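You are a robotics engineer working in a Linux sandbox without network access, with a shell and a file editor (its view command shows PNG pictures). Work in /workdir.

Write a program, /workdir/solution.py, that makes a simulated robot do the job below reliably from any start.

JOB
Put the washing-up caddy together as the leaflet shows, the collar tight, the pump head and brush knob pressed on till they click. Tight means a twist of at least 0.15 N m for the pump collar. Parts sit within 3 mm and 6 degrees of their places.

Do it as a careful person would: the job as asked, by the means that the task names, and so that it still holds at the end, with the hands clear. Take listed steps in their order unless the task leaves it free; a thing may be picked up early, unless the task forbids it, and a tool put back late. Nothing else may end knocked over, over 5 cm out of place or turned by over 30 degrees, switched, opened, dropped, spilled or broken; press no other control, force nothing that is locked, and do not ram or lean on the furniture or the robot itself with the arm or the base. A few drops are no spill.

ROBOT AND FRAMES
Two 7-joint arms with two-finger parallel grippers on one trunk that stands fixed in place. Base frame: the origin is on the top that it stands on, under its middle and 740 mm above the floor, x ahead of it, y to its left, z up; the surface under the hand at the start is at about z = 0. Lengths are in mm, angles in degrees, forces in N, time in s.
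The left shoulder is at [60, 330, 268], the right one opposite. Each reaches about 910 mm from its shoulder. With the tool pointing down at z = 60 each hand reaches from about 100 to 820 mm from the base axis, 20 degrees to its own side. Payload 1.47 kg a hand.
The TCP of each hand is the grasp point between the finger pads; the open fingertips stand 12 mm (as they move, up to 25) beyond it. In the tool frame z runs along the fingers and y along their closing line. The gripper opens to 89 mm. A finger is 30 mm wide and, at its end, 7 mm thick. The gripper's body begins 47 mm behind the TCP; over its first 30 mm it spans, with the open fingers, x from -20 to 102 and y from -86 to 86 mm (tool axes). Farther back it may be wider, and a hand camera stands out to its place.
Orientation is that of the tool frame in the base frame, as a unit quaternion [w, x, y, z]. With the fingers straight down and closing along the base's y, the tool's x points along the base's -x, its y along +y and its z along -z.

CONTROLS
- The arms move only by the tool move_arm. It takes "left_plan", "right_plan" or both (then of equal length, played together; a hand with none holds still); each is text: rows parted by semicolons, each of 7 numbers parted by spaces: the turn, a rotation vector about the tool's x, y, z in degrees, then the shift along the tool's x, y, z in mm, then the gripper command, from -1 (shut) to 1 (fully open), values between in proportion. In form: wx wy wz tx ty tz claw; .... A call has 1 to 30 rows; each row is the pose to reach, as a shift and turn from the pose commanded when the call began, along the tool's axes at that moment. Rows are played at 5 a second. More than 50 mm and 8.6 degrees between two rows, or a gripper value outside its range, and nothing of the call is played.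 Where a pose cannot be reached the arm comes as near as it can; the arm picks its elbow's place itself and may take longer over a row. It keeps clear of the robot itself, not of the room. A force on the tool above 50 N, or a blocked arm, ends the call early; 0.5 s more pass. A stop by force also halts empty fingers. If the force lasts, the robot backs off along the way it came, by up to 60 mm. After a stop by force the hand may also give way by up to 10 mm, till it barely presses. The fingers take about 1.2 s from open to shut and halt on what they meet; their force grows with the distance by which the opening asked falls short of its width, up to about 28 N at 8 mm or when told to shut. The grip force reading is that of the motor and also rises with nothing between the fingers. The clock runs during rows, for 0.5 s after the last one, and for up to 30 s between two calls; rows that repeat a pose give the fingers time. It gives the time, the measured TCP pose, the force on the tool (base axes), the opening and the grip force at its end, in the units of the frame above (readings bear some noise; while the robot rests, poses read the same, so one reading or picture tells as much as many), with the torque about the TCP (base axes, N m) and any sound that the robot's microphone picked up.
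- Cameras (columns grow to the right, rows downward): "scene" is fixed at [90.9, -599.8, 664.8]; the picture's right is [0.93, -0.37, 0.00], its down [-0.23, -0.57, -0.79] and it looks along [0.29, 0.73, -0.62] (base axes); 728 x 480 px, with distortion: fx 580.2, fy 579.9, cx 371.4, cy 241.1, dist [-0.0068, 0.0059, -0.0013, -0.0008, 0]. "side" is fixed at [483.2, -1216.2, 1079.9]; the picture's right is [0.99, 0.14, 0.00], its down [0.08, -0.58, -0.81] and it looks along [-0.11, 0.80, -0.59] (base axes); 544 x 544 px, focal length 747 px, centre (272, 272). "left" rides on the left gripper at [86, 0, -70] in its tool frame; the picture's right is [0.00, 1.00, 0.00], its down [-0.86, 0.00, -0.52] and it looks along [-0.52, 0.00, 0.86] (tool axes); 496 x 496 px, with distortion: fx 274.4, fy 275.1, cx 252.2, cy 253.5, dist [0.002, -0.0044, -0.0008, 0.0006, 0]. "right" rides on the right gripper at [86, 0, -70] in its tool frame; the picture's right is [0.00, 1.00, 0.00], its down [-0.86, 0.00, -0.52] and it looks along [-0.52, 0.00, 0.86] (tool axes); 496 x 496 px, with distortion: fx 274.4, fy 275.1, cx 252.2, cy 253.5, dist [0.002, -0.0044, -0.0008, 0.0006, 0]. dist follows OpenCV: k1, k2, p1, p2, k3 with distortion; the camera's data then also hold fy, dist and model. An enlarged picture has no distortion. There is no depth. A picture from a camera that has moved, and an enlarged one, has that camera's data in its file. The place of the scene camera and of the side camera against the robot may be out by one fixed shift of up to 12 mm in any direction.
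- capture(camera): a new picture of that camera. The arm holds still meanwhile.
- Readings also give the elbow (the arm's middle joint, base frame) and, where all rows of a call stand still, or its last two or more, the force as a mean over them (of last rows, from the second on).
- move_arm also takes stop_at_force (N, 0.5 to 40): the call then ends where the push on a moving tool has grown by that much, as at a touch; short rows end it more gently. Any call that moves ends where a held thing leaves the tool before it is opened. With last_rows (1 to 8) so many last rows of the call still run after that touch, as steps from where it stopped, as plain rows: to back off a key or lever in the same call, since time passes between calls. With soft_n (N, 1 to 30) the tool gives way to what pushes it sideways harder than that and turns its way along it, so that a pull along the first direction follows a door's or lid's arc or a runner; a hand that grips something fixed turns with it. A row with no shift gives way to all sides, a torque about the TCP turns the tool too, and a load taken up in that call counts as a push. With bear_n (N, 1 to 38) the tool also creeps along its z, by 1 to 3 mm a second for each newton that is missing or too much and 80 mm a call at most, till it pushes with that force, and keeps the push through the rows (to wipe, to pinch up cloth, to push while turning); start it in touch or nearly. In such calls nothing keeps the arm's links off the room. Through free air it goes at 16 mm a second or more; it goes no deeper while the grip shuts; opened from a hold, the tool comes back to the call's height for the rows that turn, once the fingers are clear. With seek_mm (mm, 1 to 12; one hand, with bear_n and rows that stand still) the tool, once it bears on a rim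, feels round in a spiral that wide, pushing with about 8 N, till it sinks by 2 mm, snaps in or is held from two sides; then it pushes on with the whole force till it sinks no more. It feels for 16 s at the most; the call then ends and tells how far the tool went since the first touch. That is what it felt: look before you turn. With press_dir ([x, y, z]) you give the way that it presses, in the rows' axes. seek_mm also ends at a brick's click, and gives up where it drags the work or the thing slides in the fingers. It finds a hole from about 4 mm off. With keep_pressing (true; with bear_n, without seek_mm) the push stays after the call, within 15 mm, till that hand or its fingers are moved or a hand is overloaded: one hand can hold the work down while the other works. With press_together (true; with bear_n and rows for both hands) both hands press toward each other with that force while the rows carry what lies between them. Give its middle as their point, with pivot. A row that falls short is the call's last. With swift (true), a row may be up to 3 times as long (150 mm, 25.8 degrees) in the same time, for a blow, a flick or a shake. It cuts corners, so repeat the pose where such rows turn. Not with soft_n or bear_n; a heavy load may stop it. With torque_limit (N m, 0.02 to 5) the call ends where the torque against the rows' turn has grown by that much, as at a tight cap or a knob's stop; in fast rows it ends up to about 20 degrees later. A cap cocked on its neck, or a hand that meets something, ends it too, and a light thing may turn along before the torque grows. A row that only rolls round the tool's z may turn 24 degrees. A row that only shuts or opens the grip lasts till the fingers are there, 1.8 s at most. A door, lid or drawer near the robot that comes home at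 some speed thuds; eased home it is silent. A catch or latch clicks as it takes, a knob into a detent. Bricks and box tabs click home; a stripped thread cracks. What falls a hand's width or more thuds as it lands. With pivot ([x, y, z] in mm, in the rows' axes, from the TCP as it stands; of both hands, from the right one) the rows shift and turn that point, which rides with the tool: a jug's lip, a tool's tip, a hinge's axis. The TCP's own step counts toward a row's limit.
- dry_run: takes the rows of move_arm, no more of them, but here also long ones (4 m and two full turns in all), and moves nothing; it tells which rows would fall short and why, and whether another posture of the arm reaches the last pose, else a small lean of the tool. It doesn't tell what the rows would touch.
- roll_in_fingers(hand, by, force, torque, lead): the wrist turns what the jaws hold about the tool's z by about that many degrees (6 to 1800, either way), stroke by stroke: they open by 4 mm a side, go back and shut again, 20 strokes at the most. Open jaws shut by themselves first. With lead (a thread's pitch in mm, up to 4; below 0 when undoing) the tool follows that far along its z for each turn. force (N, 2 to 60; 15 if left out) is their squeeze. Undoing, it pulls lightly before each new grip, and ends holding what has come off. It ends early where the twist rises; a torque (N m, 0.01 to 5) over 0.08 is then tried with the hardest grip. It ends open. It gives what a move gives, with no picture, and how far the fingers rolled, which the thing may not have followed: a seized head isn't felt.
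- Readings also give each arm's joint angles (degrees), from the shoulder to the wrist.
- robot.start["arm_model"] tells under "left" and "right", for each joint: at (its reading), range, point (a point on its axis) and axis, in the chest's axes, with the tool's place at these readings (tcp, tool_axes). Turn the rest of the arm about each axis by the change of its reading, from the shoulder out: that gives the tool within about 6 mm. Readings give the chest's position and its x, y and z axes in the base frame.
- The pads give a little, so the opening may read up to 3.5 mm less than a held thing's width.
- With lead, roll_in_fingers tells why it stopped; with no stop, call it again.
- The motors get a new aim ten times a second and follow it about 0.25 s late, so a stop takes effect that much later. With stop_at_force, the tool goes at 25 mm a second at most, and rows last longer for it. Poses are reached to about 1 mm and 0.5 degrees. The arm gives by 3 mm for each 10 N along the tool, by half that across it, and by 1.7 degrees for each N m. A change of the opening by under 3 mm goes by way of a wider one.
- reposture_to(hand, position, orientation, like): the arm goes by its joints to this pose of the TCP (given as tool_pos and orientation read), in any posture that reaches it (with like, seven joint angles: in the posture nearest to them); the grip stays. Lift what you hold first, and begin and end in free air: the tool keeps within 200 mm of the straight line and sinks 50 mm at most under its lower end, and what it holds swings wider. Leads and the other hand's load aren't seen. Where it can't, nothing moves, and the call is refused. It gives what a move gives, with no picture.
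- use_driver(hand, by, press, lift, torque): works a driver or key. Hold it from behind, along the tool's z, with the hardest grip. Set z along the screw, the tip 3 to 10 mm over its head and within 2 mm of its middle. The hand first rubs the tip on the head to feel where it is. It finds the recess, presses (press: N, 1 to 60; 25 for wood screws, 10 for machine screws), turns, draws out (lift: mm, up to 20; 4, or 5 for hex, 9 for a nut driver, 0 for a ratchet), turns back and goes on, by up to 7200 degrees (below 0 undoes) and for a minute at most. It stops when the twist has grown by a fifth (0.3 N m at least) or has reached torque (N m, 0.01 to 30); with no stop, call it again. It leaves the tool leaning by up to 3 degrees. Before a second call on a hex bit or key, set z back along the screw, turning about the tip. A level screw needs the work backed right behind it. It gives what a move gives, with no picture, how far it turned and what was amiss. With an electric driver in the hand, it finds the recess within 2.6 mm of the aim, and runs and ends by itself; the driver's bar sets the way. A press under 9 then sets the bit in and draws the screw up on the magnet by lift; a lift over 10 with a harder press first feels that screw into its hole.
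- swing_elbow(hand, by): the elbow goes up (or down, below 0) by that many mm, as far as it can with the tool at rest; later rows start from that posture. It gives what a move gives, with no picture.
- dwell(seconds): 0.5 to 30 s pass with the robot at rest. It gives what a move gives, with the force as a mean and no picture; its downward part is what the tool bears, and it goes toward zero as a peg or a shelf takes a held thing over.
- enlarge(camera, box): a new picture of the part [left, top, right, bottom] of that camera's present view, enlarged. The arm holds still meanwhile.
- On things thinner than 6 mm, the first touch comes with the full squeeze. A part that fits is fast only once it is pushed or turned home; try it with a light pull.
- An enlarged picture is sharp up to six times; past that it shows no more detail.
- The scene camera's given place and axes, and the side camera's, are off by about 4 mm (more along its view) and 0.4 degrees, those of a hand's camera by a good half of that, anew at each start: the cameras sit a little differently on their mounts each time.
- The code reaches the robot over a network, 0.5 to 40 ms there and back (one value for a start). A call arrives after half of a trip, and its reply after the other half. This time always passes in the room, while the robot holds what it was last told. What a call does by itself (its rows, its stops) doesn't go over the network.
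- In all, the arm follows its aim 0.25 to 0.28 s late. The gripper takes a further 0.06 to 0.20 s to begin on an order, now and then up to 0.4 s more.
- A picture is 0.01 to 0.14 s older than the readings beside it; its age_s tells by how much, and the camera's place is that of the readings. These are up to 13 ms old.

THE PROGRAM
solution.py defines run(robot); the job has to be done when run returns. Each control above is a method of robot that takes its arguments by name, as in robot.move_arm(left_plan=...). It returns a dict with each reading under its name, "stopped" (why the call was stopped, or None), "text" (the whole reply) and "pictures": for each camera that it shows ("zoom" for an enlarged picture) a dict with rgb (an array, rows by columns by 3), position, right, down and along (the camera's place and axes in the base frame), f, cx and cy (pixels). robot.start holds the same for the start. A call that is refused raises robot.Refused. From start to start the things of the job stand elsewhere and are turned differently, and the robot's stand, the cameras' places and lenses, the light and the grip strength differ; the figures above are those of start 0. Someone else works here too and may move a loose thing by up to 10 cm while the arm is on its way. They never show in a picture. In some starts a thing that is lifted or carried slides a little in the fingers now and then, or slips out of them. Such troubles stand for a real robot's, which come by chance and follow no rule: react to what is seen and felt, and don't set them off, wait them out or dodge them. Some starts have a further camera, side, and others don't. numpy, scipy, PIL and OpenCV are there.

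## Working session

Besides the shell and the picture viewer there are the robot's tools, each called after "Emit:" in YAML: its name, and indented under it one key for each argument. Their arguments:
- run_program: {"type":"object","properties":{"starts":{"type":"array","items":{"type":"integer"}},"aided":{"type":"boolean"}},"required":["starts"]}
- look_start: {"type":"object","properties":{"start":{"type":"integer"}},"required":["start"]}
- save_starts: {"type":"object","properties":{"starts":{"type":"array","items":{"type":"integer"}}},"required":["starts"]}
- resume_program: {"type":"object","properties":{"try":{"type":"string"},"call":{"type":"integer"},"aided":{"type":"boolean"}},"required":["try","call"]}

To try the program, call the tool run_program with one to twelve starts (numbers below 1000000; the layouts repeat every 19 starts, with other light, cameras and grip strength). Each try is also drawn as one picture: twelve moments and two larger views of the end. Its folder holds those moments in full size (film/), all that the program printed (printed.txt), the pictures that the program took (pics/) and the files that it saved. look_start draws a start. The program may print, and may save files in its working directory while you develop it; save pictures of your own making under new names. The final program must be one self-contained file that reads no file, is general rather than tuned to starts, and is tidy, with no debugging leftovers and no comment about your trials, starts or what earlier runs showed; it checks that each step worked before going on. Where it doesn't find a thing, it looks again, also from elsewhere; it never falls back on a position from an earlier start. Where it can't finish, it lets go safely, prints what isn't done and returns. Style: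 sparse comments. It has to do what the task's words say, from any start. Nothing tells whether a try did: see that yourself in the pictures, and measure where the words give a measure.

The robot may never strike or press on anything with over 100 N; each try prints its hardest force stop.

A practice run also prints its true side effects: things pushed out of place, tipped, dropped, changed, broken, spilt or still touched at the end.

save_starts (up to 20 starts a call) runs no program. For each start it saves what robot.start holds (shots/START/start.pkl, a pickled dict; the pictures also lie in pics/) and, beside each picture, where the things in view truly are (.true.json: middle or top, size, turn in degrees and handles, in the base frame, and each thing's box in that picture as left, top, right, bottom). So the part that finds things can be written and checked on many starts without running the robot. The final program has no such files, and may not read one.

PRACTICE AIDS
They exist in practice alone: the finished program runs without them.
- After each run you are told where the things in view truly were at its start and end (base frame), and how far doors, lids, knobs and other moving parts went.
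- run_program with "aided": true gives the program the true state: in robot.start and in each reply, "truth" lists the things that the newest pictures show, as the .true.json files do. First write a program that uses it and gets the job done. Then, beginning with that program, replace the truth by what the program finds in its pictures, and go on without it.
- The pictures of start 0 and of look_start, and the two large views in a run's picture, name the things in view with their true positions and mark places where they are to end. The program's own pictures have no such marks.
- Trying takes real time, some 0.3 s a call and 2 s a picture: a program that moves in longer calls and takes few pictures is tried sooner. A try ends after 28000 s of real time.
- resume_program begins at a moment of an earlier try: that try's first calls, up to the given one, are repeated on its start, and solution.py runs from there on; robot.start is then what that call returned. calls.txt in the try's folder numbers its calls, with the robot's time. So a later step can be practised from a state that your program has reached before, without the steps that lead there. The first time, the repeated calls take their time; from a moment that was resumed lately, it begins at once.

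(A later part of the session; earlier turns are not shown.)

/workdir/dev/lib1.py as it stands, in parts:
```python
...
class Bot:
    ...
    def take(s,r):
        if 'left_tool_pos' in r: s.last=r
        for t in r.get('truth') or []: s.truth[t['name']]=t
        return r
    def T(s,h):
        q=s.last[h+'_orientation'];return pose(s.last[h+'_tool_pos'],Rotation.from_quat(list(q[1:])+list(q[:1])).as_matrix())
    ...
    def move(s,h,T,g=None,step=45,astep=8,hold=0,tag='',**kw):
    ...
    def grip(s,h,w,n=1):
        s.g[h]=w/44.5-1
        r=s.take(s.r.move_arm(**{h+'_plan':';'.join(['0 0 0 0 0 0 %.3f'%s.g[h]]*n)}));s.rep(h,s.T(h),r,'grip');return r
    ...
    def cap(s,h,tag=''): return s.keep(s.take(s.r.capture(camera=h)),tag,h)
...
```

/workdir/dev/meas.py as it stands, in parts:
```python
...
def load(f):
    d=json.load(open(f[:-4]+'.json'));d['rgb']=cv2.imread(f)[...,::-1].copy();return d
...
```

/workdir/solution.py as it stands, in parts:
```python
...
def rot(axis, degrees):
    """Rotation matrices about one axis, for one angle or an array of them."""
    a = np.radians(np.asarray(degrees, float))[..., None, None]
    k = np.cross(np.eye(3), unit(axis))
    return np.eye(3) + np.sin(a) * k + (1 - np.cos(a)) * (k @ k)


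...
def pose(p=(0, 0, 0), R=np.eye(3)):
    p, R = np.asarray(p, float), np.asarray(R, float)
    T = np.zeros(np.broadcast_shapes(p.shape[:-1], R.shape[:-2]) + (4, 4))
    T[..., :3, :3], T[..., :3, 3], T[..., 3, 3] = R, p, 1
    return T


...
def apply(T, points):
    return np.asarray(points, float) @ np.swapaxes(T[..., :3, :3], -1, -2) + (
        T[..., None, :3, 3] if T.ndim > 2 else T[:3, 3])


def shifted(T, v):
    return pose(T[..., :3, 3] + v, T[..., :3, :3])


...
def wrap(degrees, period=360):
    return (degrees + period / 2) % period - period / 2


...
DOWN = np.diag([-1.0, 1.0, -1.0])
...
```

```bash
cd /workdir; cat dev/lib1.py dev/fit0.py dev/cal.py dev/shape.py; cat mont.py last.sh
```

```text
import pickle
np.set_printoptions(precision=2,suppress=True,linewidth=150)
CAM=pose([85.8,0,-70.6],from_rotvec([-24.4,-24.4,87.6]))
def lookpose(target,d,az,el,off=12,roll=0):
    al=rot(Z,az)@rot(Y,el)@X; right=rot(Z,az)@Y
    C=np.array([right,np.cross(al,right),al]).T@rot(Z,roll)@rot(X,-off)
    return pose(np.asarray(target)-d*al,C)@inv(CAM)
def campose(p): return pose(p['position'],orthonormal(np.array([p['right'],p['down'],p['along']]).T))
class Bot:
    def __init__(s,robot):
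        s.r=robot;s.last=d=robot.start;s.g={h:min(1,robot.start[h+'_width']/44.5-1) for h in HANDS}
        s.truth={}; s.take(robot.start); s.log=[]
        s.chain={h:Chain(d['arm_model'][h],pose(d['chest position'],np.array(d['chest axes']).T)) for h in HANDS}
    def take(s,r):
        if 'left_tool_pos' in r: s.last=r
        for t in r.get('truth') or []: s.truth[t['name']]=t
        return r
    def T(s,h):
        q=s.last[h+'_orientation'];return pose(s.last[h+'_tool_pos'],Rotation.from_quat(list(q[1:])+list(q[:1])).as_matrix())
    def q(s,h): return np.array(s.last[h+'_joint angles'])
    def rep(s,h,T,r,tag=''):
        print(h[0],tag,'t',r['time_s'],'err',s.T(h)[:3,3]-T[:3,3],rotvec(s.T(h)[:3,:3]@T[:3,:3].T),r['stopped'],r[h+'_force'],r[h+'_width'],r[h+'_finger_force'],[l for l in r['text'].split('\n') if not l.startswith(('left_','right_','chest','time_s','left joints','right joints'))])
    def move(s,h,T,g=None,step=45,astep=8,hold=0,tag='',**kw):
        T0=s.T(h)
        if g is not None:s.g[h]=g
        D=inv(T0)@T;w=rotvec(D[:3,:3]);d=D[:3,3]
        n=max(1,int(np.ceil(max(np.linalg.norm(w)/astep,np.linalg.norm(d)/step))))
        rows=[np.r_[w*k/n,d*k/n,np.clip(s.g[h],-1,1)] for k in list(range(1,n+1))+[n]*hold]
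        r=s.take(s.r.move_arm(**{h+'_plan':';'.join(' '.join('%.3f'%x for x in r) for r in rows)},**kw))
        s.rep(h,T,r,tag)
        return r
    def grip(s,h,w,n=1):
        s.g[h]=w/44.5-1
        r=s.take(s.r.move_arm(**{h+'_plan':';'.join(['0 0 0 0 0 0 %.3f'%s.g[h]]*n)}));s.rep(h,s.T(h),r,'grip');return r
    def best(s,h,T):
        c=s.chain[h];Q=c.postures(T)
        if not len(Q): return None
        ez=apply(c.links(Q)[3],[c.elbow])[:,0,2]
        cost=np.abs(Q-s.q(h)).max(1)*0.3-np.minimum(c.margin(Q),30)*3-ez*0.5+200*(np.abs(Q[:,4])>90)
        return Q[np.argmin(cost)]
    def go(s,h,T):
        q=s.best(h,T)
        if q is None: print('no posture'); return False
        o=Rotation.from_matrix(T[:3,:3]).as_quat()
        try: r=s.take(s.r.reposture_to(hand=h,position=T[:3,3].tolist(),orientation=[o[3],o[0],o[1],o[2]],like=q.tolist()))
        except s.r.Refused as e: print('refused',e); return False
        s.rep(h,T,r,'go'); print('    q',q.round(),s.q(h)-q,'fk',s.chain[h].forward(s.q(h))[:3,3]-s.T(h)[:3,3])
        return True
    def keep(s,r,tag,h):
        p=list(r['pictures'].values())[0]
        s.log.append(dict(tag=tag,hand=h,pic=p,T={k:s.T(k) for k in HANDS},w={k:s.last[k+'_width'] for k in HANDS},q={k:s.q(k) for k in HANDS}))
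        return p
    def cap(s,h,tag=''): return s.keep(s.take(s.r.capture(camera=h)),tag,h)
    def zoom(s,h,box,tag=''): return s.keep(s.take(s.r.enlarge(camera=h,box=[int(x) for x in box])),tag,h)
    def zoomat(s,h,P,size,tag=''):
        c=apply(inv(s.T(h)@CAM),P);u=c[:2]/c[2]*274.5+[252,253];k=min(247,max(41,size/2/c[2]*274.5))
        u=np.clip(u,k,496-k)
        return s.zoom(h,[u[0]-k,u[1]-k,u[0]+k,u[1]+k],tag)
    def save(s): pickle.dump((s.log,s.truth),open('log.pkl','wb'))
class View:
    def __init__(s,pic,T=None):
        s.T=campose(pic) if T is None else T; s.f=pic['f']; s.c=np.array([pic['cx'],pic['cy']]); s.rgb=pic['rgb']; s.levels={}; s.block=[]
    @property
    def eye(s): return s.T[:3,3]
    def project(s,P):
        c=(P-s.T[:3,3])@s.T[:3,:3]; return c[...,:2]/c[...,2:]*s.f+s.c, c[...,2]
    def level(s,step):
        k=int(round(2*np.log2(max(step,1))))
        if k not in s.levels:
            im=s.rgb.astype('f4'); s.levels[k]=cv2.GaussianBlur(im,(0,0),0.6*2**(k/2))
        return s.levels[k]
MIX=np.array([[.33,.33,.33],[1.2,-1.2,0],[0,1.2,-1.2]],'f4')
def probe(v,P,D,reach):
    u,z=v.project(P); t=unit(v.project(P+0.01*D)[0]-u); n=t[:,::-1]*[1,-1]
    px=v.f/np.median(z); step=max(0.7,reach*px/8); K=max(3,int(np.ceil(reach*px/step)))+1
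    k=np.arange(-K-1,K+2)
    xy=u[:,None,None]+n[:,None,None]*(k*step)[None,:,None,None]+t[:,None,None]*(np.array([-1.5,0,1.5])*max(step,1))[None,None,:,None]
    pr=cv2.remap(v.level(step),xy.reshape(len(u),-1,2).astype('f4'),None,cv2.INTER_LINEAR,borderMode=cv2.BORDER_REPLICATE).reshape(len(u),len(k),3,3).mean(2)
    g=np.linalg.norm((pr[:,2:]-pr[:,:-2])@MIX.T,axis=2)/(pr.mean((1,2))[:,None]+25)
    a,b,c=g[:,:-2],g[:,1:-1],g[:,2:]
    peak=(b>=a)&(b>c); off=k[2:-2]+np.where(peak,0.5*(a-c)/np.minimum(a-2*b+c,-1e-9),0)
    s=peak*b/(b+0.12)
    j=np.argmax(s*np.exp(-0.5*(off/(0.6*K))**2),1); i=np.arange(len(u))
    h,w=v.rgb.shape[:2]; ok=(u[:,0]>2)&(u[:,0]<w-3)&(u[:,1]>2)&(u[:,1]<h-3)&(z>20)
    A=(np.c_[n,-np.sum(n*(u-v.c),1)/v.f])@v.T[:3,:3].T
    return A,off[i,j]*step*z/v.f,s[i,j]*ok,u,n
def draw(v,mesh,T,im=None,col=(255,0,255),sc=1):
    if im is None: im=cv2.resize(v.rgb,None,fx=sc,fy=sc,interpolation=cv2.INTER_CUBIC)
    P,D,rim=mesh.contour(apply(inv(T),v.eye),900)
    for x,y in (v.project(apply(T,P))[0]+0.5)*sc-0.5: cv2.circle(im,(int(x*16),int(y*16)),8,col,-1,cv2.LINE_AA,4)
    return im
def dpose(d,c): return pose(c+d[:3],from_rotvec(np.degrees(d[3:6])))@pose(-c)
def gn(res,x,nrob,fs=(3,2,1,.6,.4,.4,.4)):
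    for f in fs:
        r=res(x);J=np.stack([(res(x+1e-3*e)-r)/1e-3 for e in np.eye(len(x))],1)
        w=np.ones(len(r))
        for it in range(5):
            d=-np.linalg.solve(J.T@(J*w[:,None])+1e-6*np.eye(len(x)),J.T@(w*r));w[:nrob]=1/(1+((r+J@d)[:nrob]/f)**2)
        x=x+d
    return x
exec(open('/workdir/dev/meas.py').read());exec(open('/workdir/dev/fit0.py').read())
def model(g):
    P=[];D=[]
    for (cx,cy,hx,hy) in ((g[0],g[1],g[2],g[2]),(g[3],g[4],g[5],g[6]),(g[7],g[8],g[9],g[9])):
        for t in np.linspace(-.85,.85,12):
            for s in(-1,1):
                P+=[[cx+t*hx,cy+s*hy,35],[cx+s*hx,cy+t*hy,35]];D+=[X,Y]
    for hx in g[10:12]:
        for a in np.arange(16)*np.pi/8:
            P.append([hx+g[13]*np.cos(a),g[12]+g[13]*np.sin(a),35]);D.append([-np.sin(a),np.cos(a),0])
    return np.array(P),np.array(D)
g0=np.array([-80,-9.3,26.65,0,-9.3,41.9,30.9,80,-9.3,25.75,-35,95,37.6,3.15])
for run in ('008_start2','008_start12'):
    log,truth=pickle.load(open(f'/workdir/runs/{run}/log.pkl','rb'))
    L=[l for l in log if l['tag']=='caddy base'];t=truth['caddy base'];c=np.array(t['centre'])
    B0=pose([c[0],c[1],0],rot(Z,t['yaw']));P,D=model(g0);V=[View(l['pic']) for l in L];obs=[]
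    for v in V:
        best=[]
        for tr in range(14):
            B=dpose(np.r_[np.random.randn(3)*[2,2,5],0,0,0],c)@B0
            for reach in (5,4,3,3,2,2,1.5,1,1):
                Pw=apply(B,P);A,r,w,u,n=probe(v,Pw,D@B[:3,:3].T,reach)
                J=np.c_[A,np.cross(Pw-c,A)];ww=w.copy()
                for it in range(4):
                    dl=np.linalg.solve(J.T@(J*ww[:,None])+np.diag([.01,.01,.01,1,1,1])*(3e4 if reach>2 else 1)**np.array([0,0,0,1,1,0]),J.T@(ww*r));ww=w/(1+((r-J@dl)/(reach/5))**2)
                B=dpose(dl,c)@B
            best.append((np.mean(w*np.exp(-(r/.3)**2)),tr,u+n*(r*v.f/v.project(Pw)[1])[:,None],n,w))
        obs.append(max(best)[2:])
    def camT(x,l):
        k=HANDS.index(l['hand']);return pose(x[18:21]*k)@campose(l['pic'])@pose(x[6+6*k:9+6*k],from_rotvec(x[9+6*k:12+6*k]))
    def res(x,w_=True):
        B=B0@pose(x[:3],from_rotvec(x[3:6]));P=apply(B,model(g0+x[21:])[0])
        for v,l in zip(V,L): v.T=camT(x,l)
        o=[np.sum((v.project(P)[0]-u)*n,1)*(w if w_ else 1) for v,(u,n,w) in zip(V,obs)]
        return np.concatenate(o+[x[21:]*.1,x[18:21]*1,x[24:26]*10,x[2:5]*[3,30,30],x[[11,17]]*5]) if w_ else o
    x=gn(res,np.zeros(21+len(g0)),len(P)*len(V))
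    print(np.array([np.median(np.abs(o))*1.48 for o in res(x,False)]),'\nbase',x[:6],'L',x[6:12],'R',x[12:18],x[18:21],'\n',g0+x[21:])
    for l in log: l['C']=camT(x,l)
    pickle.dump((log,truth,B0@pose(x[:3],from_rotvec(x[3:6]))),open(f'/workdir/v/{run}.pkl','wb'))
exec(open('/workdir/dev/meas.py').read());exec(open('/workdir/dev/fit0.py').read())
from scipy.spatial import cKDTree
def ring(r,z): a=np.arange(24)*np.pi/12; k=2/(1+np.cos(np.pi/24)); return np.c_[k*r*np.cos(a),k*r*np.sin(a),z+0*a]
def rail(g):
    w,h,c,r=g; a=np.radians(np.arange(0,91,18))
    arc=np.c_[0*a,w-c+c*np.cos(a),h-c+c*np.sin(a)]
    half=np.vstack([[0,w,0],arc]);return Mesh(tube(np.vstack([half,half[::-1]*[1,-1,1]]),r))
def grate(g):
    L,W,rw,rh,fx,ft,fw,H,c=g
    fins=[apply(turn(Y,90),block([-H,-fw,x-ft],[-1,fw,x+ft],corner=c).reshape(-1,3)).reshape(-1,3,3) for x in(-fx,0,fx)]
    return Mesh(*fins,block([-L,W-rw,0],[L,W,rh]),block([-L,-W,0],[L,rw-W,rh]))
M={
'square soap bottle':([26,84,2.5,11.5,96,9,8,95],lambda g:Mesh(block([-g[0],-g[0],0],[g[0],g[0],g[1]],g[2],g[2]),lathe([(g[3],g[1]),(g[3],g[4]),(g[5],g[4]),(g[6],g[7]),(g[6],g[1]+.5)])),96),
'soap pump':([2.5,56,7.3,63,87.5,11,89.5,6,103,4.8,104.5,3.6,110.5,2.3,112],lambda g:Mesh(lathe([(g[0],0),(g[0],g[1]),(g[2],g[3]),(g[2],g[4]),(g[5],g[4]),(g[5],g[6]),(g[7],g[6]),(g[7],g[8]),(g[9],g[10]),(g[11],g[10]),(g[11],g[12]),(g[13],g[14])])),112),
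'pump collar':([16,17,6.7,13,15],lambda g:Mesh(lathe([(g[2],g[4]),(g[3]-1,g[4]),(g[3]-1,1),(g[3],0),(g[0],0),(g[0],g[1]),(g[2],g[1]),(g[2],g[4])])[:-44]),17),
'pump head':([4.8,8.3,8,10.8,11,20.5,8.5,23,30,3.5,14,20],lambda g:Mesh(lathe([(3.7,7),(3.7,1),(g[0],0),(g[1],0),(g[1],g[2]),(g[3],g[4]),(g[3],g[5]),(g[6],g[7])]),block([9,-g[9],g[10]],[g[8],g[9],g[11]])),23),
'brush head':([25,22,16,23.2,28,21.5,30,6,38.5,4.5,40],lambda g:Mesh(lathe([(g[0],0),(g[1],g[2]),(g[3],g[2]),(g[3],g[4]),(g[5],g[6]),(g[7],g[6]),(g[7],g[8]),(g[9],g[10])])),40),
'brush knob':([13,8,11,12,18,19,28,13,34.5,6,37],lambda g:Mesh(lathe([(g[0],0),(g[0],g[1]),(g[2],g[3]),(g[4],g[5]),(g[4],g[6]),(g[7],g[8]),(g[9],g[10])]),crease=60),37),
'sponge grate':([41,30,6,5,35,1.5,25,32,4],grate,32),
'cloth rail':([65,123,12,3],rail,126)}
def initial(n,t,H):
    c=np.array(t['centre'],float);R=rot(Z,t['yaw'])
    if t['tilt']==180: R=R@rot(X,180)
    if t['tilt']==90: R=rot(Z,t['yaw']+YAW90)@rot(Y,90)
    return pose(c,R)@pose([-9.5*(n=='pump head'),0,-H/2])
YAW90=-90
ims=[]
for n in sys.argv[1:]:
    g0,mk,H=M[n];g0=np.array(g0,float);V=[];T0=[]
    for k,run in enumerate(('008_start12','008_start2')):
        log,truth,B=pickle.load(open(f'/workdir/v/{run}.pkl','rb'))
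        T0.append(initial(n,truth[n],H))
        for i,l in enumerate(log):
            if l['tag']==n and not(k==1 and (i in(16,18) or i>34 or n=='soap pump')) and not(k==0 and i==21): v=View(l['pic'],l['C']);v.k=k;V.append(v)
    def Ts(x): return [T@pose([0,0,H/2])@pose(x[6*k:6*k+3],from_rotvec(x[6*k+3:6*k+6]))@pose([0,0,-H/2]) for k,T in enumerate(T0)]
    x=np.zeros(12+len(g0)+2*len(V))
    def cont(x,N):
        m=mk(g0+x[12:12+len(g0)]);T=Ts(x);o=[]
        for j,v in enumerate(V):
            P,D,rim=m.contour(apply(inv(T[v.k]),v.eye),N);s=x[12+len(g0)+2*j:][:2]
            o.append((apply(T[v.k],P)+v.T[:3,:2]@s,D@T[v.k][:3,:3].T,rim))
        return o
    for reach in (3,2,1.5,1,1,.7,.5):
        obs=[]
        for v,(P,D,rim) in zip(V,cont(x,500)):
            A,r,w,u,nn=probe(v,P,D,reach);z=v.project(P)[1];obs.append((u+nn*(r*v.f/z)[:,None],nn,w*np.where(rim,1,.6),z/v.f,u))
        def res(x):
            o=[]
            for v,(P,D,rim),(e,nn,w,s,u0) in zip(V,cont(x,1500),obs):
                u=v.project(P)[0];t=unit(v.project(P+.01*D)[0]-u);d,j=cKDTree(u).query(u0);n2=t[j][:,::-1]*[1,-1];n2*=np.sign(np.sum(n2*nn,1))[:,None]
                o.append(np.sum((u[j]-e)*n2,1)*s*w)
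            return np.concatenate(o+[x[:12]*np.tile([.1,.1,.1,.3,.3,.2],2),x[12:12+len(g0)]*(3 if reach>1.5 else .25),x[12+len(g0):]*1])
        r=res(x);J=np.stack([(res(x+.05*e)-r)/.05 for e in np.eye(len(x))],1);nr=sum(len(o[0]) for o in obs)
        good=np.ones(len(r));good[:nr]=np.abs(J[:nr]).max(1)<2.5;w=good.copy()
        for it in range(6):
            d=-np.linalg.solve(J.T@(J*w[:,None]),J.T@(w*r));w[:nr]=good[:nr]/(1+((r+J@d)[:nr]/(reach/6))**2)
        x+=d
    print(n,'pose',x[:12],'\n   ',g0+x[12:12+len(g0)],'shift rms',x[12+len(g0):].std().round(2))
    for j in (0,1,2,len(V)-1):
        v=V[j];ims.append(draw(v,mk(g0+x[12:12+len(g0)]),shifted(Ts(x)[v.k],v.T[:3,:2]@x[12+len(g0)+2*j:][:2]),col=(0,255,0)))
mont(ims,'/workdir/v/%s.png'%sys.argv[1][-4:],4)
import sys
from PIL import Image, ImageDraw
def mont(files,out,cols=3,size=None,label=True):
    ims=[Image.open(f).convert('RGB') if isinstance(f,str) else Image.fromarray(f) for f in files]
    if size: ims=[i.resize((size,int(i.height*size/i.width)),Image.LANCZOS) for i in ims]
    w=max(i.width for i in ims);h=max(i.height for i in ims)
    rows=(len(ims)+cols-1)//cols
    M=Image.new('RGB',(w*cols,h*rows))
    for k,i in enumerate(ims):
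        if label and isinstance(files[k],str):
            ImageDraw.Draw(i).text((3,3),files[k][-36:],fill=(255,255,0))
        M.paste(i,(w*(k%cols),h*(k//cols)))
    M.save(out)
if __name__=='__main__':
    mont(sys.argv[4:],sys.argv[1],int(sys.argv[2]),int(sys.argv[3]))
ls -d /workdir/runs/* | tail -${1:-1}
```

View /workdir/start0/pics/000_scene.png

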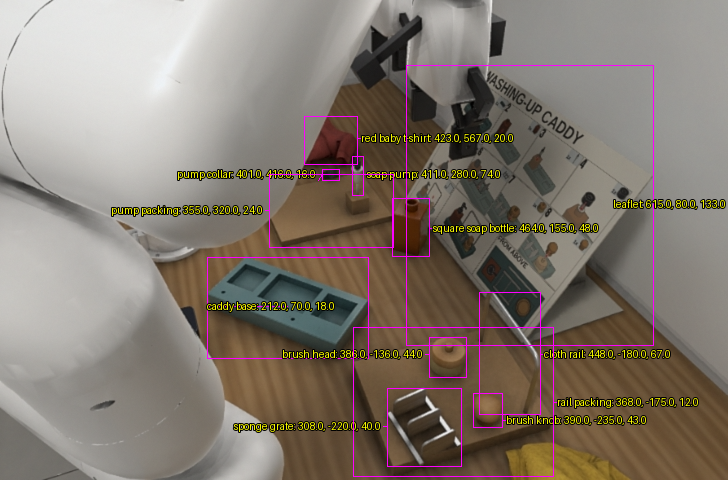

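```bash
cd /workdir; ls v | head -80; ls runs/*/pics | head -40; cat shots/12/pics/*scene.true.json | head -c 3000; ls shots/12 shots/12/pics
```

```text
008_start12.pkl
008_start2.pkl
a.png
b.png
head.png
obs.pkl
ttle.png
runs/002_start0/pics:
000_left.json
000_left.png
000_right.json
000_right.png
000_scene.json
000_scene.png
000_side.json
000_side.png
001_zoom.json
001_zoom.png
002_zoom.json
002_zoom.png
003_zoom.json
003_zoom.png
004_zoom.json
004_zoom.png
005_zoom.json
005_zoom.png
006_zoom.json
006_zoom.png

runs/003_start12/pics:
000_left.json
000_left.png
000_right.json
000_right.png
000_scene.json
000_scene.png
000_side.json
000_side.png

runs/004_start1/pics:
000_left.json
000_left.png
000_right.json
000_right.png
000_scene.json
000_scene.png
000_side.json
{"time_s": 0.0, "things": [{"name": "caddy base", "centre": [216.0, -76.0, 18.0], "size": [235.0, 104.0, 35.0], "yaw": -45.0, "tilt": 0, "foot_top_z": [0.0, 35.0], "box": [333, 206, 415, 295]}, {"name": "square soap bottle", "centre": [135.0, 243.0, 26.0], "size": [52.0, 52.0, 96.0], "yaw": -60.0, "tilt": 90, "foot_top_z": [0.0, 52.0], "box": [233, 274, 274, 316]}, {"name": "soap pump", "centre": [351.0, 133.0, 74.0], "size": [22.0, 22.0, 112.0], "yaw": -92.0, "tilt": 0, "foot_top_z": [18.0, 130.0], "box": [282, 195, 292, 213]}, {"name": "sponge grate", "centre": [231.0, -349.0, 40.0], "size": [82.0, 60.0, 32.0], "yaw": 90.0, "tilt": 0, "foot_top_z": [24.0, 56.0], "box": [454, 214, 489, 238]}, {"name": "brush head", "centre": [305.0, -276.0, 44.0], "size": [50.0, 50.0, 40.0], "yaw": -88.0, "tilt": 0, "foot_top_z": [24.0, 64.0], "box": [429, 195, 449, 215]}, {"name": "cloth rail", "centre": [371.0, -313.0, 67.0], "size": [6.0, 138.0, 126.0], "yaw": 2.0, "tilt": 0, "foot_top_z": [4.0, 130.0], "box": [422, 160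, 476, 191]}, {"name": "pump collar", "centre": [230.0, 97.0, 23.0], "size": [32.0, 32.0, 17.0], "yaw": -107.0, "tilt": 0, "foot_top_z": [14.0, 31.0], "box": [304, 247, 317, 261]}, {"name": "pump head", "centre": [278.0, 305.0, 12.0], "size": [41.0, 22.0, 23.0], "yaw": 97.0, "tilt": 180, "foot_top_z": [0.0, 23.0], "box": [225, 247, 242, 256]}, {"name": "brush knob", "centre": [334.0, -358.0, 43.0], "size": [36.0, 36.0, 37.0], "yaw": -76.0, "tilt": 0, "foot_top_z": [24.0, 61.0], "box": [458, 184, 472, 199]}, {"name": "yellow baby t-shirt", "centre": [373.0, -529.0, 23.0], "corners": [[273.0, -574.0, 9.0], [428.0, -597.0, 2.0], [448.0, -477.0, 8.0], [348.0, -425.0, 3.0]], "top_z": 70.0, "own_corners": [[429.0, -578.0, 35.0], [277.0, -580.0, 2.0], [359.0, -434.0, 1.0], [448.0, -561.0, 27.0]], "lies_open": 0.25, "neck": [440.0, -575.0, 2.0], "box": [481, 153, 511, 187]}, {"name": "pump packing", "centre": [297.0, 174.0, 24.0], "size": [170.0, 220.0, 48.0], "yaw": -92.0, "tilt": 0, "foot_top_z": [0.0, 48.0], "box": [249, 200, 315, 280]}, {"name": "leaflet", "centre": [540.0, -129.0, 133.0], "size": [420.0, 193.0, 265.0], "yaw": -93.0, "tilt": 0, "foot_top_z": [0.0, 265.0], "box": [295, 61, 453, 187]}, {"name": "rail packing", "centre": [291.0, -316.0, 12.0], "size": [170.0, 220.0, 24.0], "yaw": -88.0, "tilt": 0, "foot_top_z": [0.0, 24.0], "box": [413, 174, 493, 253]}, {"name": "red baby t-shirt", "centre": [373.0, 417.0, 20.0], "corners": [[285.0, 370.0, 2.0], [397.0, 307.0, 22.0], [413.0, 526.0, 11.0], [356.0, 537.0, 21.0]], "top_z": 55.0, "own_corners": [[329.0, 438.0, 1.0], [361.0, 434.0, 2.0], [311.0, 447.0, 3.0], [404.0, 363.0, 1.0]], "lies_open": 0.28, "neck": [380.0, 486.0, 2.0], "box": [141, 198, 230, 256]}]}shots/12:
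pics
start.pkl

shots/12/pics:
000_left.json
000_left.png
000_left.true.json
000_right.json
000_right.png
000_right.true.json
000_scene.json
000_scene.png
000_scene.true.json
000_side.json
000_side.png
000_side.true.json
```

```bash
cd /workdir; python3 mont.py v/a.png 3 496 runs/002_start0/pics/00[1-6]_zoom.png; python3 mont.py v/b.png 4 400 $(for i in 0 2 5 6 7 10 11 12 16 18 3 4; do echo shots/$i/pics/000_scene.png; done)
```

```text
(no output)
```

View /workdir/v/a.png

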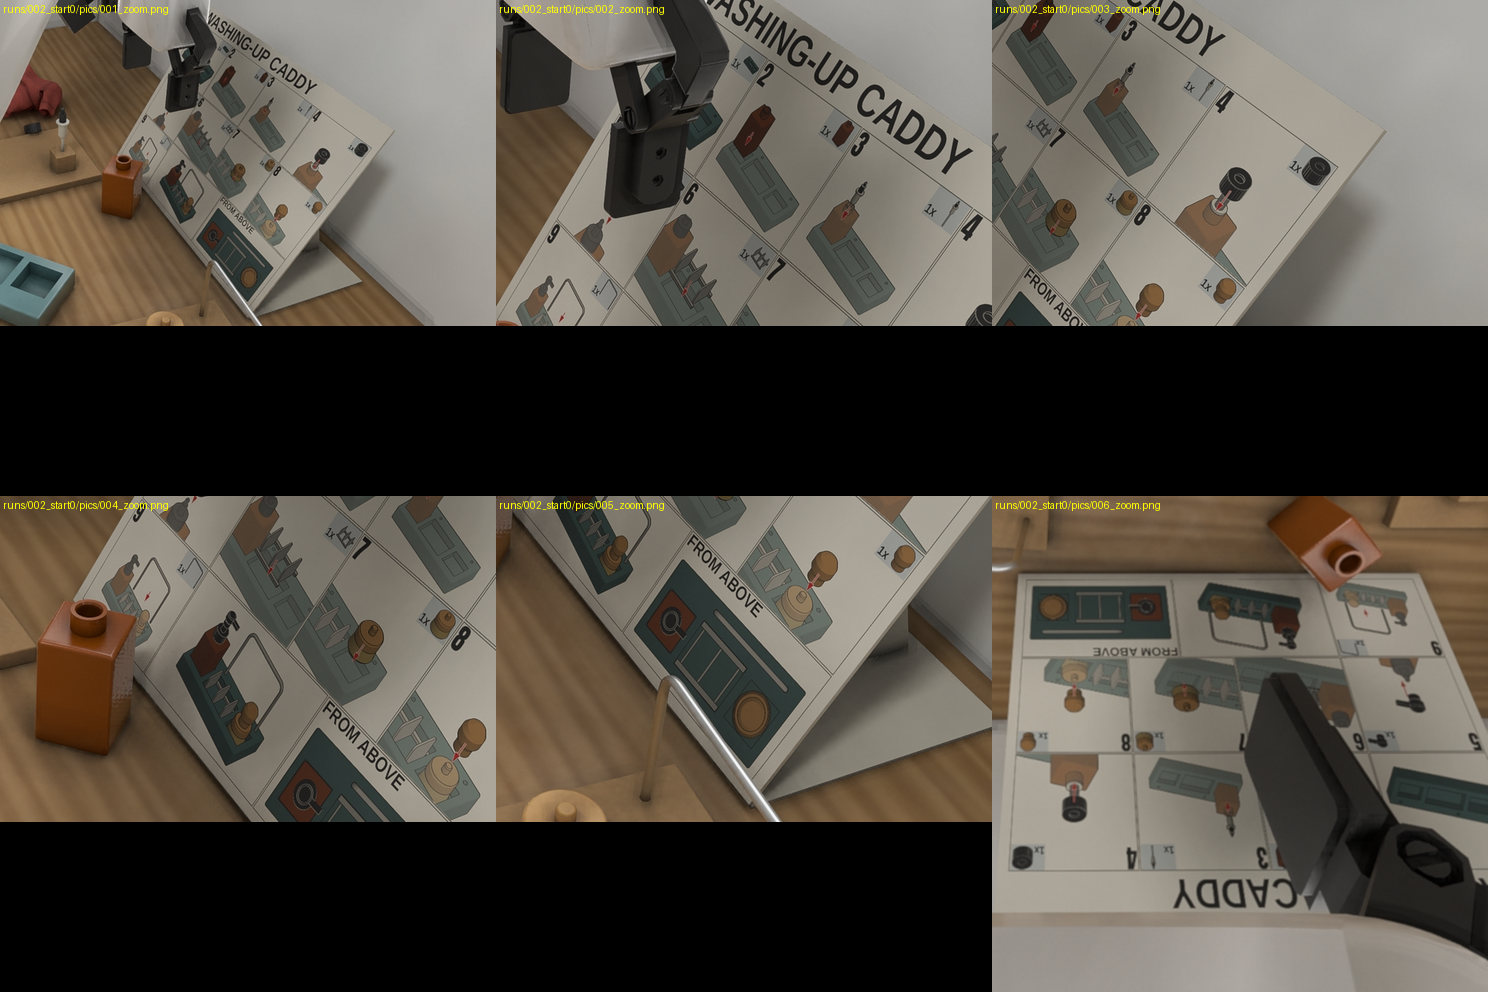

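View /workdir/v/b.png

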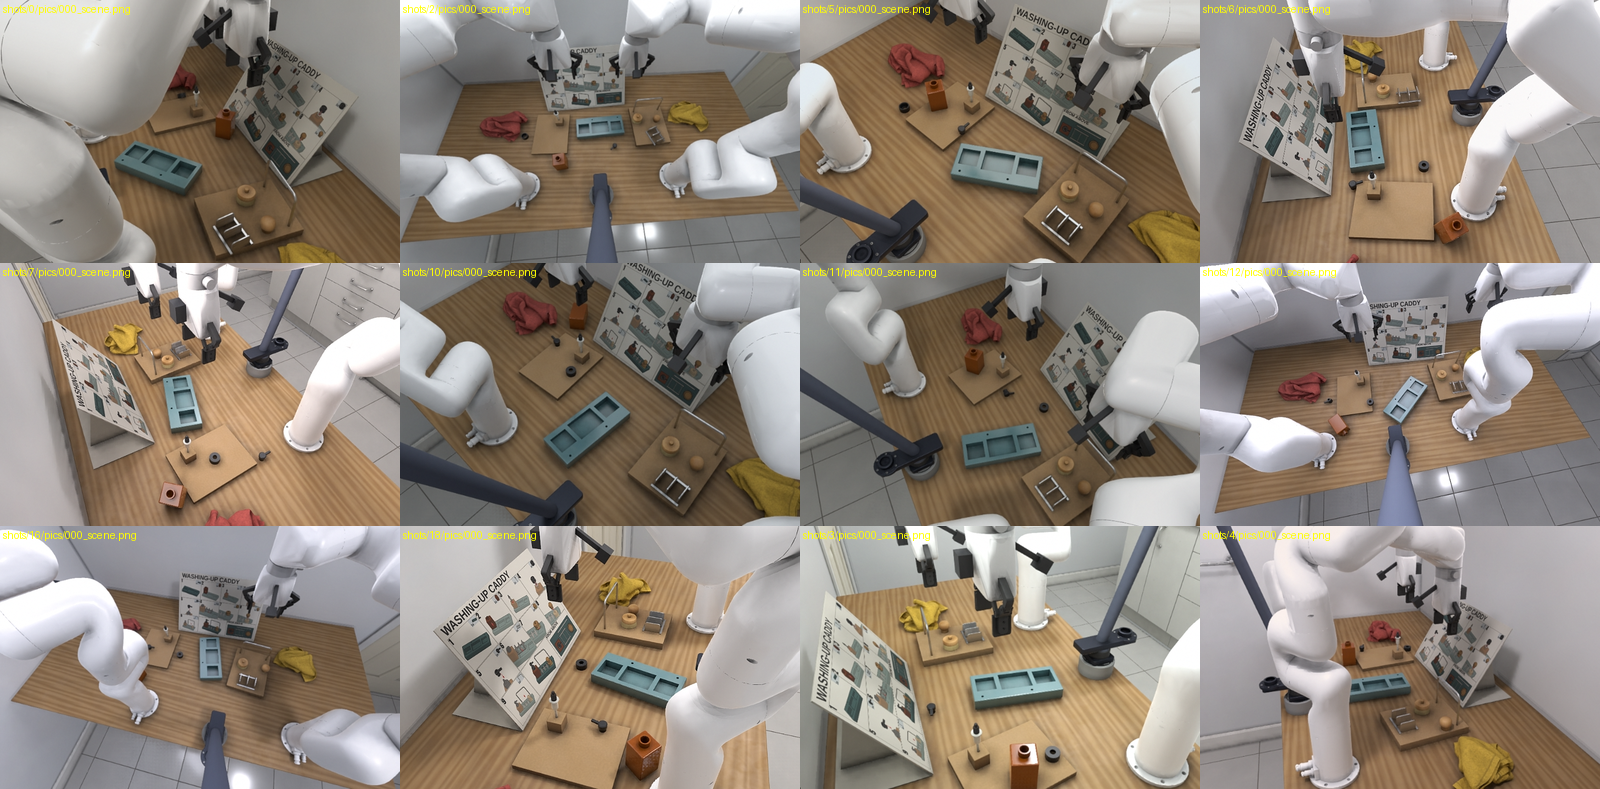

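```bash
cd /workdir; cat > dev/truths.py <<'E'
import json,glob
def truth(n):
    d={}
    for f in sorted(glob.glob(f'/workdir/shots/{n}/pics/*.true.json')):
        for t in json.load(open(f))['things']: d[t['name']]=t
    return d
if __name__=='__main__':
  for n in range(19):
    d=truth(n);s=f'{n:2d} '
    for k,a in (('caddy base','B'),('square soap bottle','bo'),('soap pump','pu'),('pump collar','co'),('pump head','he'),('pump packing','PP'),('rail packing','RP'),('leaflet','L')):
        t=d.get(k)
        s+=f"{a}({t['centre'][0]:.0f},{t['centre'][1]:.0f},{t['centre'][2]:.0f} y{t['yaw']:.0f}"+(f" T{t['tilt']}" if t['tilt'] else '')+') ' if t else a+'? '
    print(s)
E
python3 dev/truths.py; python3 - <<'E'
import pickle
d=pickle.load(open('/workdir/shots/12/start.pkl','rb'))
print(d.keys()); print(d['text'][:1500]); print(d['arm_model']['left']); print({k:[kk for kk in v] for k,v in d['pictures'].items()})
for n in range(19):
    d=pickle.load(open(f'/workdir/shots/{n}/start.pkl','rb'))
    print(n,d['left_tool_pos'],d['right_tool_pos'],d['chest position'],list(d['pictures']),d['pictures']['scene']['position'],d['pictures']['left']['f'],d['pictures']['right']['f'])
E
```

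```text
 0 B(212,70,18 y131) bo(464,155,48 y136) pu(411,280,74 y-90 T1) co(401,416,16 y165 T38) he(285,442,12 y-94) PP(355,320,24 y-90) RP(368,-175,12 y-94) L(615,80,133 y-90) 
 1 B(217,-26,18 y-170) bo(338,326,62 y-179) pu(360,230,74 y-90) co(253,193,23 y91) he(307,268,26 y172) PP(305,270,24 y-90) RP(301,-214,12 y-86) L(548,72,133 y-94) 
 2 B(330,-13,18 y-87) bo(152,173,48 y6) pu(369,189,74 y-93 T1) co(308,365,9 y-15 T180) he(217,-72,12 y134) PP(316,232,24 y-93) RP(328,-263,12 y-88) L(558,56,133 y-87) 
 3 B(258,7,18 y-9) bo(351,273,62 y72) pu(422,199,74 y-81 T1) co(270,245,23 y174) he(488,12,12 y81) PP(360,230,24 y-81) RP(361,-276,12 y-91) L(615,-20,133 y-90) 
 4 B(255,19,18 y-2) bo(210,269,48 y-95) pu(408,233,74 y-87) co(481,320,9 y131) he(284,350,26 y64) PP(351,270,24 y-87) RP(346,-218,12 y-86) L(592,39,133 y-88) 
 5 B(301,-26,18 y120) bo(352,273,62 y58) pu(410,180,74 y-90 T1) co(275,348,9 y-135 T180) he(333,137,26 y0) PP(355,220,24 y-90) RP(346,-256,12 y-91) L(591,-8,133 y-87) 
 6 B(361,84,18 y94) bo(149,424,53 y-67 T17) pu(336,289,74 y-98) co(183,204,9 y160) he(388,249,12 y-167) PP(287,336,24 y-98) RP(275,-150,12 y-88) L(557,65,133 y-90) 
 7 B(354,26,18 y-106) bo(518,332,53 y-41 T18) pu(428,233,74 y-86) co(362,276,23 y-165) he(220,334,12 y-177) PP(370,269,24 y-86) RP(308,-214,12 y-86) L(593,-79,133 y-90) 
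 8 B(209,-93,18 y-3) bo(212,185,48 y-4) pu(431,131,74 y-91 T1) co(507,276,9 y41) he(451,-15,12 y-178) PP(376,172,24 y-91) RP(315,-315,12 y-97) L(603,-136,133 y-90) 
 9 B(275,-31,18 y-131) bo(195,248,48 y170) pu(394,177,74 y-90 T1) co(442,-18,9 y158) he(385,323,12 y176) PP(338,217,24 y-90) RP(362,-260,12 y-92) L(595,-128,133 y-89) 
10 B(232,126,18 y177) bo(532,473,26 y29 T90) pu(402,325,74 y-85) co(338,308,23 y-177) he(390,440,26 y82) PP(344,360,24 y-85) RP(324,-121,12 y-86) L(584,155,133 y-91) 
11 B(236,-64,18 y-17) bo(306,269,62 y37) pu(385,196,74 y-80) co(438,-4,9 y-179) he(363,113,9 y-7 T90) PP(324,226,24 y-80) RP(355,-262,12 y-86) L(610,-61,133 y-93) 
12 B(216,-76,18 y-45) bo(135,243,26 y-60 T90) pu(351,133,74 y-92) co(230,97,23 y-107) he(278,305,12 y97 T180) PP(297,174,24 y-92) RP(291,-316,12 y-88) L(540,-129,133 y-93) 
13 B(393,39,18 y-117) bo(230,95,48 y-92) pu(407,240,74 y-94 T1) co(351,297,23 y126) he(311,379,12 y-99) PP(354,283,24 y-94) RP(352,-216,12 y-97) L(608,23,133 y-90) 
14 B(337,73,18 y-87) bo(455,81,48 y167) pu(425,278,74 y-86 T1) co(235,13,9 y103) he(220,243,12 y-112) PP(367,314,24 y-86) RP(338,-173,12 y-92) L(609,46,133 y-90) 
15 B(234,3,18 y18) bo(307,293,62 y162) pu(360,230,74 y-90 T1) co(157,195,9 y81) he(301,198,26 y-79) PP(305,270,24 y-90) RP(294,-203,12 y-98) L(545,40,133 y-86) 
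16 B(347,91,18 y14) bo(156,408,26 y-11 T90) pu(410,330,74 y-90) co(335,247,9 y-74) he(336,402,26 y-90) PP(355,370,24 y-90) RP(319,-109,12 y-96) L(596,97,133 y-88) 
17 B(240,-28,18 y4) bo(443,156,48 y145) pu(388,242,74 y-93) co(438,233,23 y-177) he(225,131,12 y138) PP(336,285,24 y-93) RP(364,-232,12 y-90) L(615,30,133 y-90) 
18 B(212,24,18 y169) bo(150,270,48 y-128) pu(361,230,74 y-90 T1) co(383,-1,9 y-157) he(265,207,26 y-13) PP(305,270,24 y-90) RP(282,-233,12 y-91) L(535,51,133 y-89) 
dict_keys(['stopped', 'text', 'time_s', 'left_tool_pos', 'left_orientation', 'left_force', 'left_torque', 'left_width', 'left_finger_force', 'left_joint angles', 'left_elbow', 'right_tool_pos', 'right_orientation', 'right_force', 'right_torque', 'right_width', 'right_finger_force', 'right_joint angles', 'right_elbow', 'chest position', 'chest axes', 'head pan, tilt', 'pictures', 'arm_model'])
time_s: 0.0
left_tool_pos: [386.6, 61.6, 292.1]
left_orientation: [0.0, 0.0, 1.0, 0.0]
left_force: [0.1, -0.1, 0.1]
left_torque: [-0.01, 0.0, -0.01]
left_width: 88.9
left_finger_force: 0.1
left_joint angles: [36.0, -10.8, 3.2, 117.9, 0.6, 72.9, -141.1]
left_elbow: [55.5, 329.2, 563.9]
right_tool_pos: [474.6, -444.5, 275.6]
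right_orientation: [0.001, -0.001, 1.0, 0.0]
right_force: [0.1, 0.5, 0.9]
right_torque: [0.01, 0.03, -0.01]
right_width: 88.6
right_finger_force: 0.0
right_joint angles: [-79.1, -18.0, 56.7, 118.5, 15.8, 72.2, 151.3]
right_elbow: [91.9, -262.1, 558.2]
chest position: [0.1, 0.1, 267.9]
chest axes: [[1.0, 0.0004, 0.0], [-0.0004, 1.0, 0.0], [0.0, 0.0, 1.0]]
head pan, tilt: [-10.4, 65.0]
{'at': [35.98, -10.82, 3.16, 117.92, 0.6, 72.89, -141.08], 'range': [[-175.0, 175.0], [-116.0, 118.0], [-175.0, 175.0], [-3.0, 181.0], [-175.0, 175.0], [-95.0, 178.0], [-175.0, 175.0]], 'point': [[60.0, 330.0, 0.0], [60.0, 330.0, 0.0], [15.5, 362.3, 287.8], [55.5, 329.7, 297.7], [327.4, 109.2, 270.9], [327.4, 109.2, 270.9], [386.6, 61.5, 173.9]], 'axis': [[0.0, 0.0, -1.0], [0.5874, 0.8093, 0.0], [0.1519, -0.1103, -0.9822], [0.6304, 0.7762, 0.0103], [-0.7438, 0.6001, 0.2943], [0.628, 0.7782, 0.0004], [-0.0002, -0.0003, 1.0]], 'slides': [False, False, False, False, False, False, False], 'tcp': [386.6, 61.6, 24.1], 'tool_axes': [[-1.0, -0.0002, -0.0002], [-0.0002, 1.0, 0.0003], [0.0002, 0.0003, -1.0]]}
{'scene': ['position', 'right', 'down', 'along', 'f', 'cx', 'cy', 'fy', 'dist', 'model', 'age_s', 'rgb'], 'right': ['position', 'right', 'down', 'along', 'f', 'cx', 'cy', 'fy', 'dist', 'model', 'age_s', 'rgb'], 'left': ['position', 'right', 'down', 'along', 'f', 'cx', 'cy', 'fy', 'dist', 'model', 'age_s', 'rgb'], 'side': ['position', 'right', 'down', 'along', 'f', 'cx', 'cy', 'age_s', 'rgb']}
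0 [515.1, 379.2, 271.7] [385.8, -66.9, 358.5] [-0.2, -0.0, 268.0] ['scene', 'right', 'left', 'side'] [  90.9 -599.8  664.8] 274.4 274.4
1 [378.1, 102.3, 353.8] [399.7, -233.4, 284.0] [0.1, 0.1, 267.9] ['scene', 'right', 'left', 'side'] [107.5 722.  604.3] 274.4 274.4
2 [373.7, 117.2, 337.4] [439.2, -146.2, 266.4] [0.0, -0.0, 268.0] ['scene', 'right', 'left', 'side'] [-91.1  -4.4 776.2] 274.4 274.4
3 [364.5, 143.0, 327.3] [427.8, -176.5, 292.4] [-0.1, 0.1, 268.1] ['scene', 'right', 'left', 'side'] [523.6 629.7 608.6] 274.4 274.4
4 [424.0, 185.5, 291.4] [447.7, -117.6, 280.8] [-0.0, 0.0, 268.1] ['scene', 'right', 'left', 'side'] [    8.9 -1036.8   659.7] 274.4 274.4
5 [370.4, 127.1, 362.5] [414.3, -206.3, 321.8] [0.1, 0.1, 268.0] ['scene', 'right', 'left', 'side'] [ -56.5 -380.9  840.2] 274.4 274.4
6 [394.0, 243.2, 338.2] [374.1, -115.7, 341.3] [-0.3, 0.1, 268.0] ['scene', 'right', 'left', 'side'] [305.5 719.8 766.2] 274.4 274.4
7 [355.1, 164.7, 360.9] [372.5, -120.5, 319.7] [-0.0, -0.0, 268.2] ['scene', 'right', 'left', 'side'] [574.9 593.4 734.7] 274.4 274.4
8 [459.4, 56.6, 232.6] [363.1, -287.2, 322.6] [-0.0, -0.1, 267.9] ['scene', 'right', 'left', 'side'] [  348.8 -1115.    833. ] 274.4 274.4
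9 [378.8, 98.7, 343.6] [374.4, -271.7, 344.3] [0.1, -0.1, 268.2] ['scene', 'right', 'left', 'side'] [ -79.6 -489.3  769.7] 274.4 274.4
10 [353.0, 299.3, 331.1] [387.2, -58.7, 312.0] [-0.0, -0.0, 267.9] ['scene', 'right', 'left', 'side'] [ -77.5 -236.7  874.6] 274.4 274.4
11 [383.2, 81.2, 337.0] [366.8, -282.2, 330.8] [0.1, 0.0, 268.0] ['scene', 'right', 'left', 'side'] [  51.8 -433.   849.6] 274.4 274.4
12 [386.6, 61.6, 292.1] [474.6, -444.5, 275.6] [0.1, 0.1, 267.9] ['scene', 'right', 'left', 'side'] [-94.8 -12.  773.9] 274.4 274.4
13 [405.5, 223.6, 319.9] [381.7, -88.0, 292.6] [-0.1, -0.2, 267.9] ['scene', 'right', 'left', 'side'] [ 11.4 454.6 848.3] 274.4 274.4
14 [433.9, 161.1, 277.3] [352.0, -171.8, 327.1] [0.1, -0.0, 267.9] ['scene', 'right', 'left', 'side'] [170.6 640.6 688. ] 274.4 274.4
15 [414.1, 207.0, 283.0] [353.2, -169.2, 327.8] [-0.0, -0.1, 268.0] ['scene', 'right', 'left', 'side'] [243.1 672.2 666.6] 274.4 274.4
16 [279.4, 664.8, 261.0] [383.1, -81.1, 346.4] [0.0, -0.1, 268.0] ['scene', 'right', 'left', 'side'] [-88.8  16.3 779.9] 274.4 274.4
17 [360.2, 153.5, 362.2] [409.8, -215.0, 274.4] [-0.0, 0.1, 267.9] ['scene', 'right', 'left', 'side'] [358.8 643.9 618.2] 274.4 274.4
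18 [384.2, 75.7, 302.3] [549.6, -330.1, 302.3] [0.1, -0.0, 268.0] ['scene', 'right', 'left', 'side'] [104.7 715.1 674.4] 274.4 274.4
```

```bash
cd /workdir; cat > dev/e1.py <<'E'
def D(p,yaw): return pose(p,rot(Z,yaw)@DOWN)
def run(robot):
    b=Bot(robot);t=b.truth
    def C(n): return np.array(t[n]['centre'],float)
    B=pose([*C('caddy base')[:2],0],rot(Z,t['caddy base']['yaw']))
    h='left'
    b.move('right',D([400,-330,330],0))
    def over(p,yaw,z=220): b.move(h,D([p[0],p[1],z],yaw))
    def down(p,yaw,z,f=8,**k): return b.move(h,D([p[0],p[1],z],yaw),step=4,stop_at_force=f,tag='down',**k)
    def here(dz,**k): return b.move(h,shifted(b.T(h),dz*Z),**k)
    def z(): print('   z',b.T(h)[:3,3])
    p=C('square soap bottle');y=wrap(t['square soap bottle']['yaw'],90)
    b.move(h,D([p[0],p[1],260],y));b.cap(h);over(p,y,14+85);b.grip(h,0);over(p,y,260)
    q=apply(B,[-80,-9.3,0]);yb=wrap(t['caddy base']['yaw'],90)
    over(q,yb,260);over(q,yb,35+85+5);b.cap(h);down(q,yb,85);z();b.grip(h,75);over(q,yb,260);b.cap(h)
    p=C('soap pump');b.grip(h,30);over(p,0,260);over(p,0,18+116);b.grip(h,0);b.cap(h);over(p,0,270)
    over(q,0,270);over(q,0,170);b.cap(h);down(q,0,120,5);z();b.grip(h,30);over(q,0,260);b.cap(h)
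    p=C('pump collar');b.grip(h,48);over(p,0,260);over(p,0,14+26);b.grip(h,0);b.cap(h);over(p,0,260)
    over(q,0,260);over(q,0,170);b.cap(h);down(q,0,110,5);z();b.cap(h)
    r=b.take(robot.roll_in_fingers(hand=h,by=1080,force=15,torque=0.25,lead=3));print(r['text']);b.cap(h)
    b.g[h]=b.last[h+'_width']/44.5-1
    over(q,0,260);b.cap(h)
    p=C('pump head');y=t['pump head']['yaw'];p=p-9.5*rot(Z,y)@X;yy=wrap(y,180)
    b.grip(h,40);over(p,yy,260);over(p,yy,14+30);b.grip(h,0);b.cap(h);over(p,yy,260)
    y2=yy+wrap(t['caddy base']['yaw']-y)
    over(q,y2,260);over(q,y2,175);b.cap(h);down(q,y2,140,6);z();down(q,y2,140,20);z();down(q,y2,140,15);z();b.cap(h);b.grip(h,40);over(q,y2,260);b.cap(h)
E
cat src/10* src/20* dev/lib1.py dev/e1.py > solution.py
```

```text
(no output)
```

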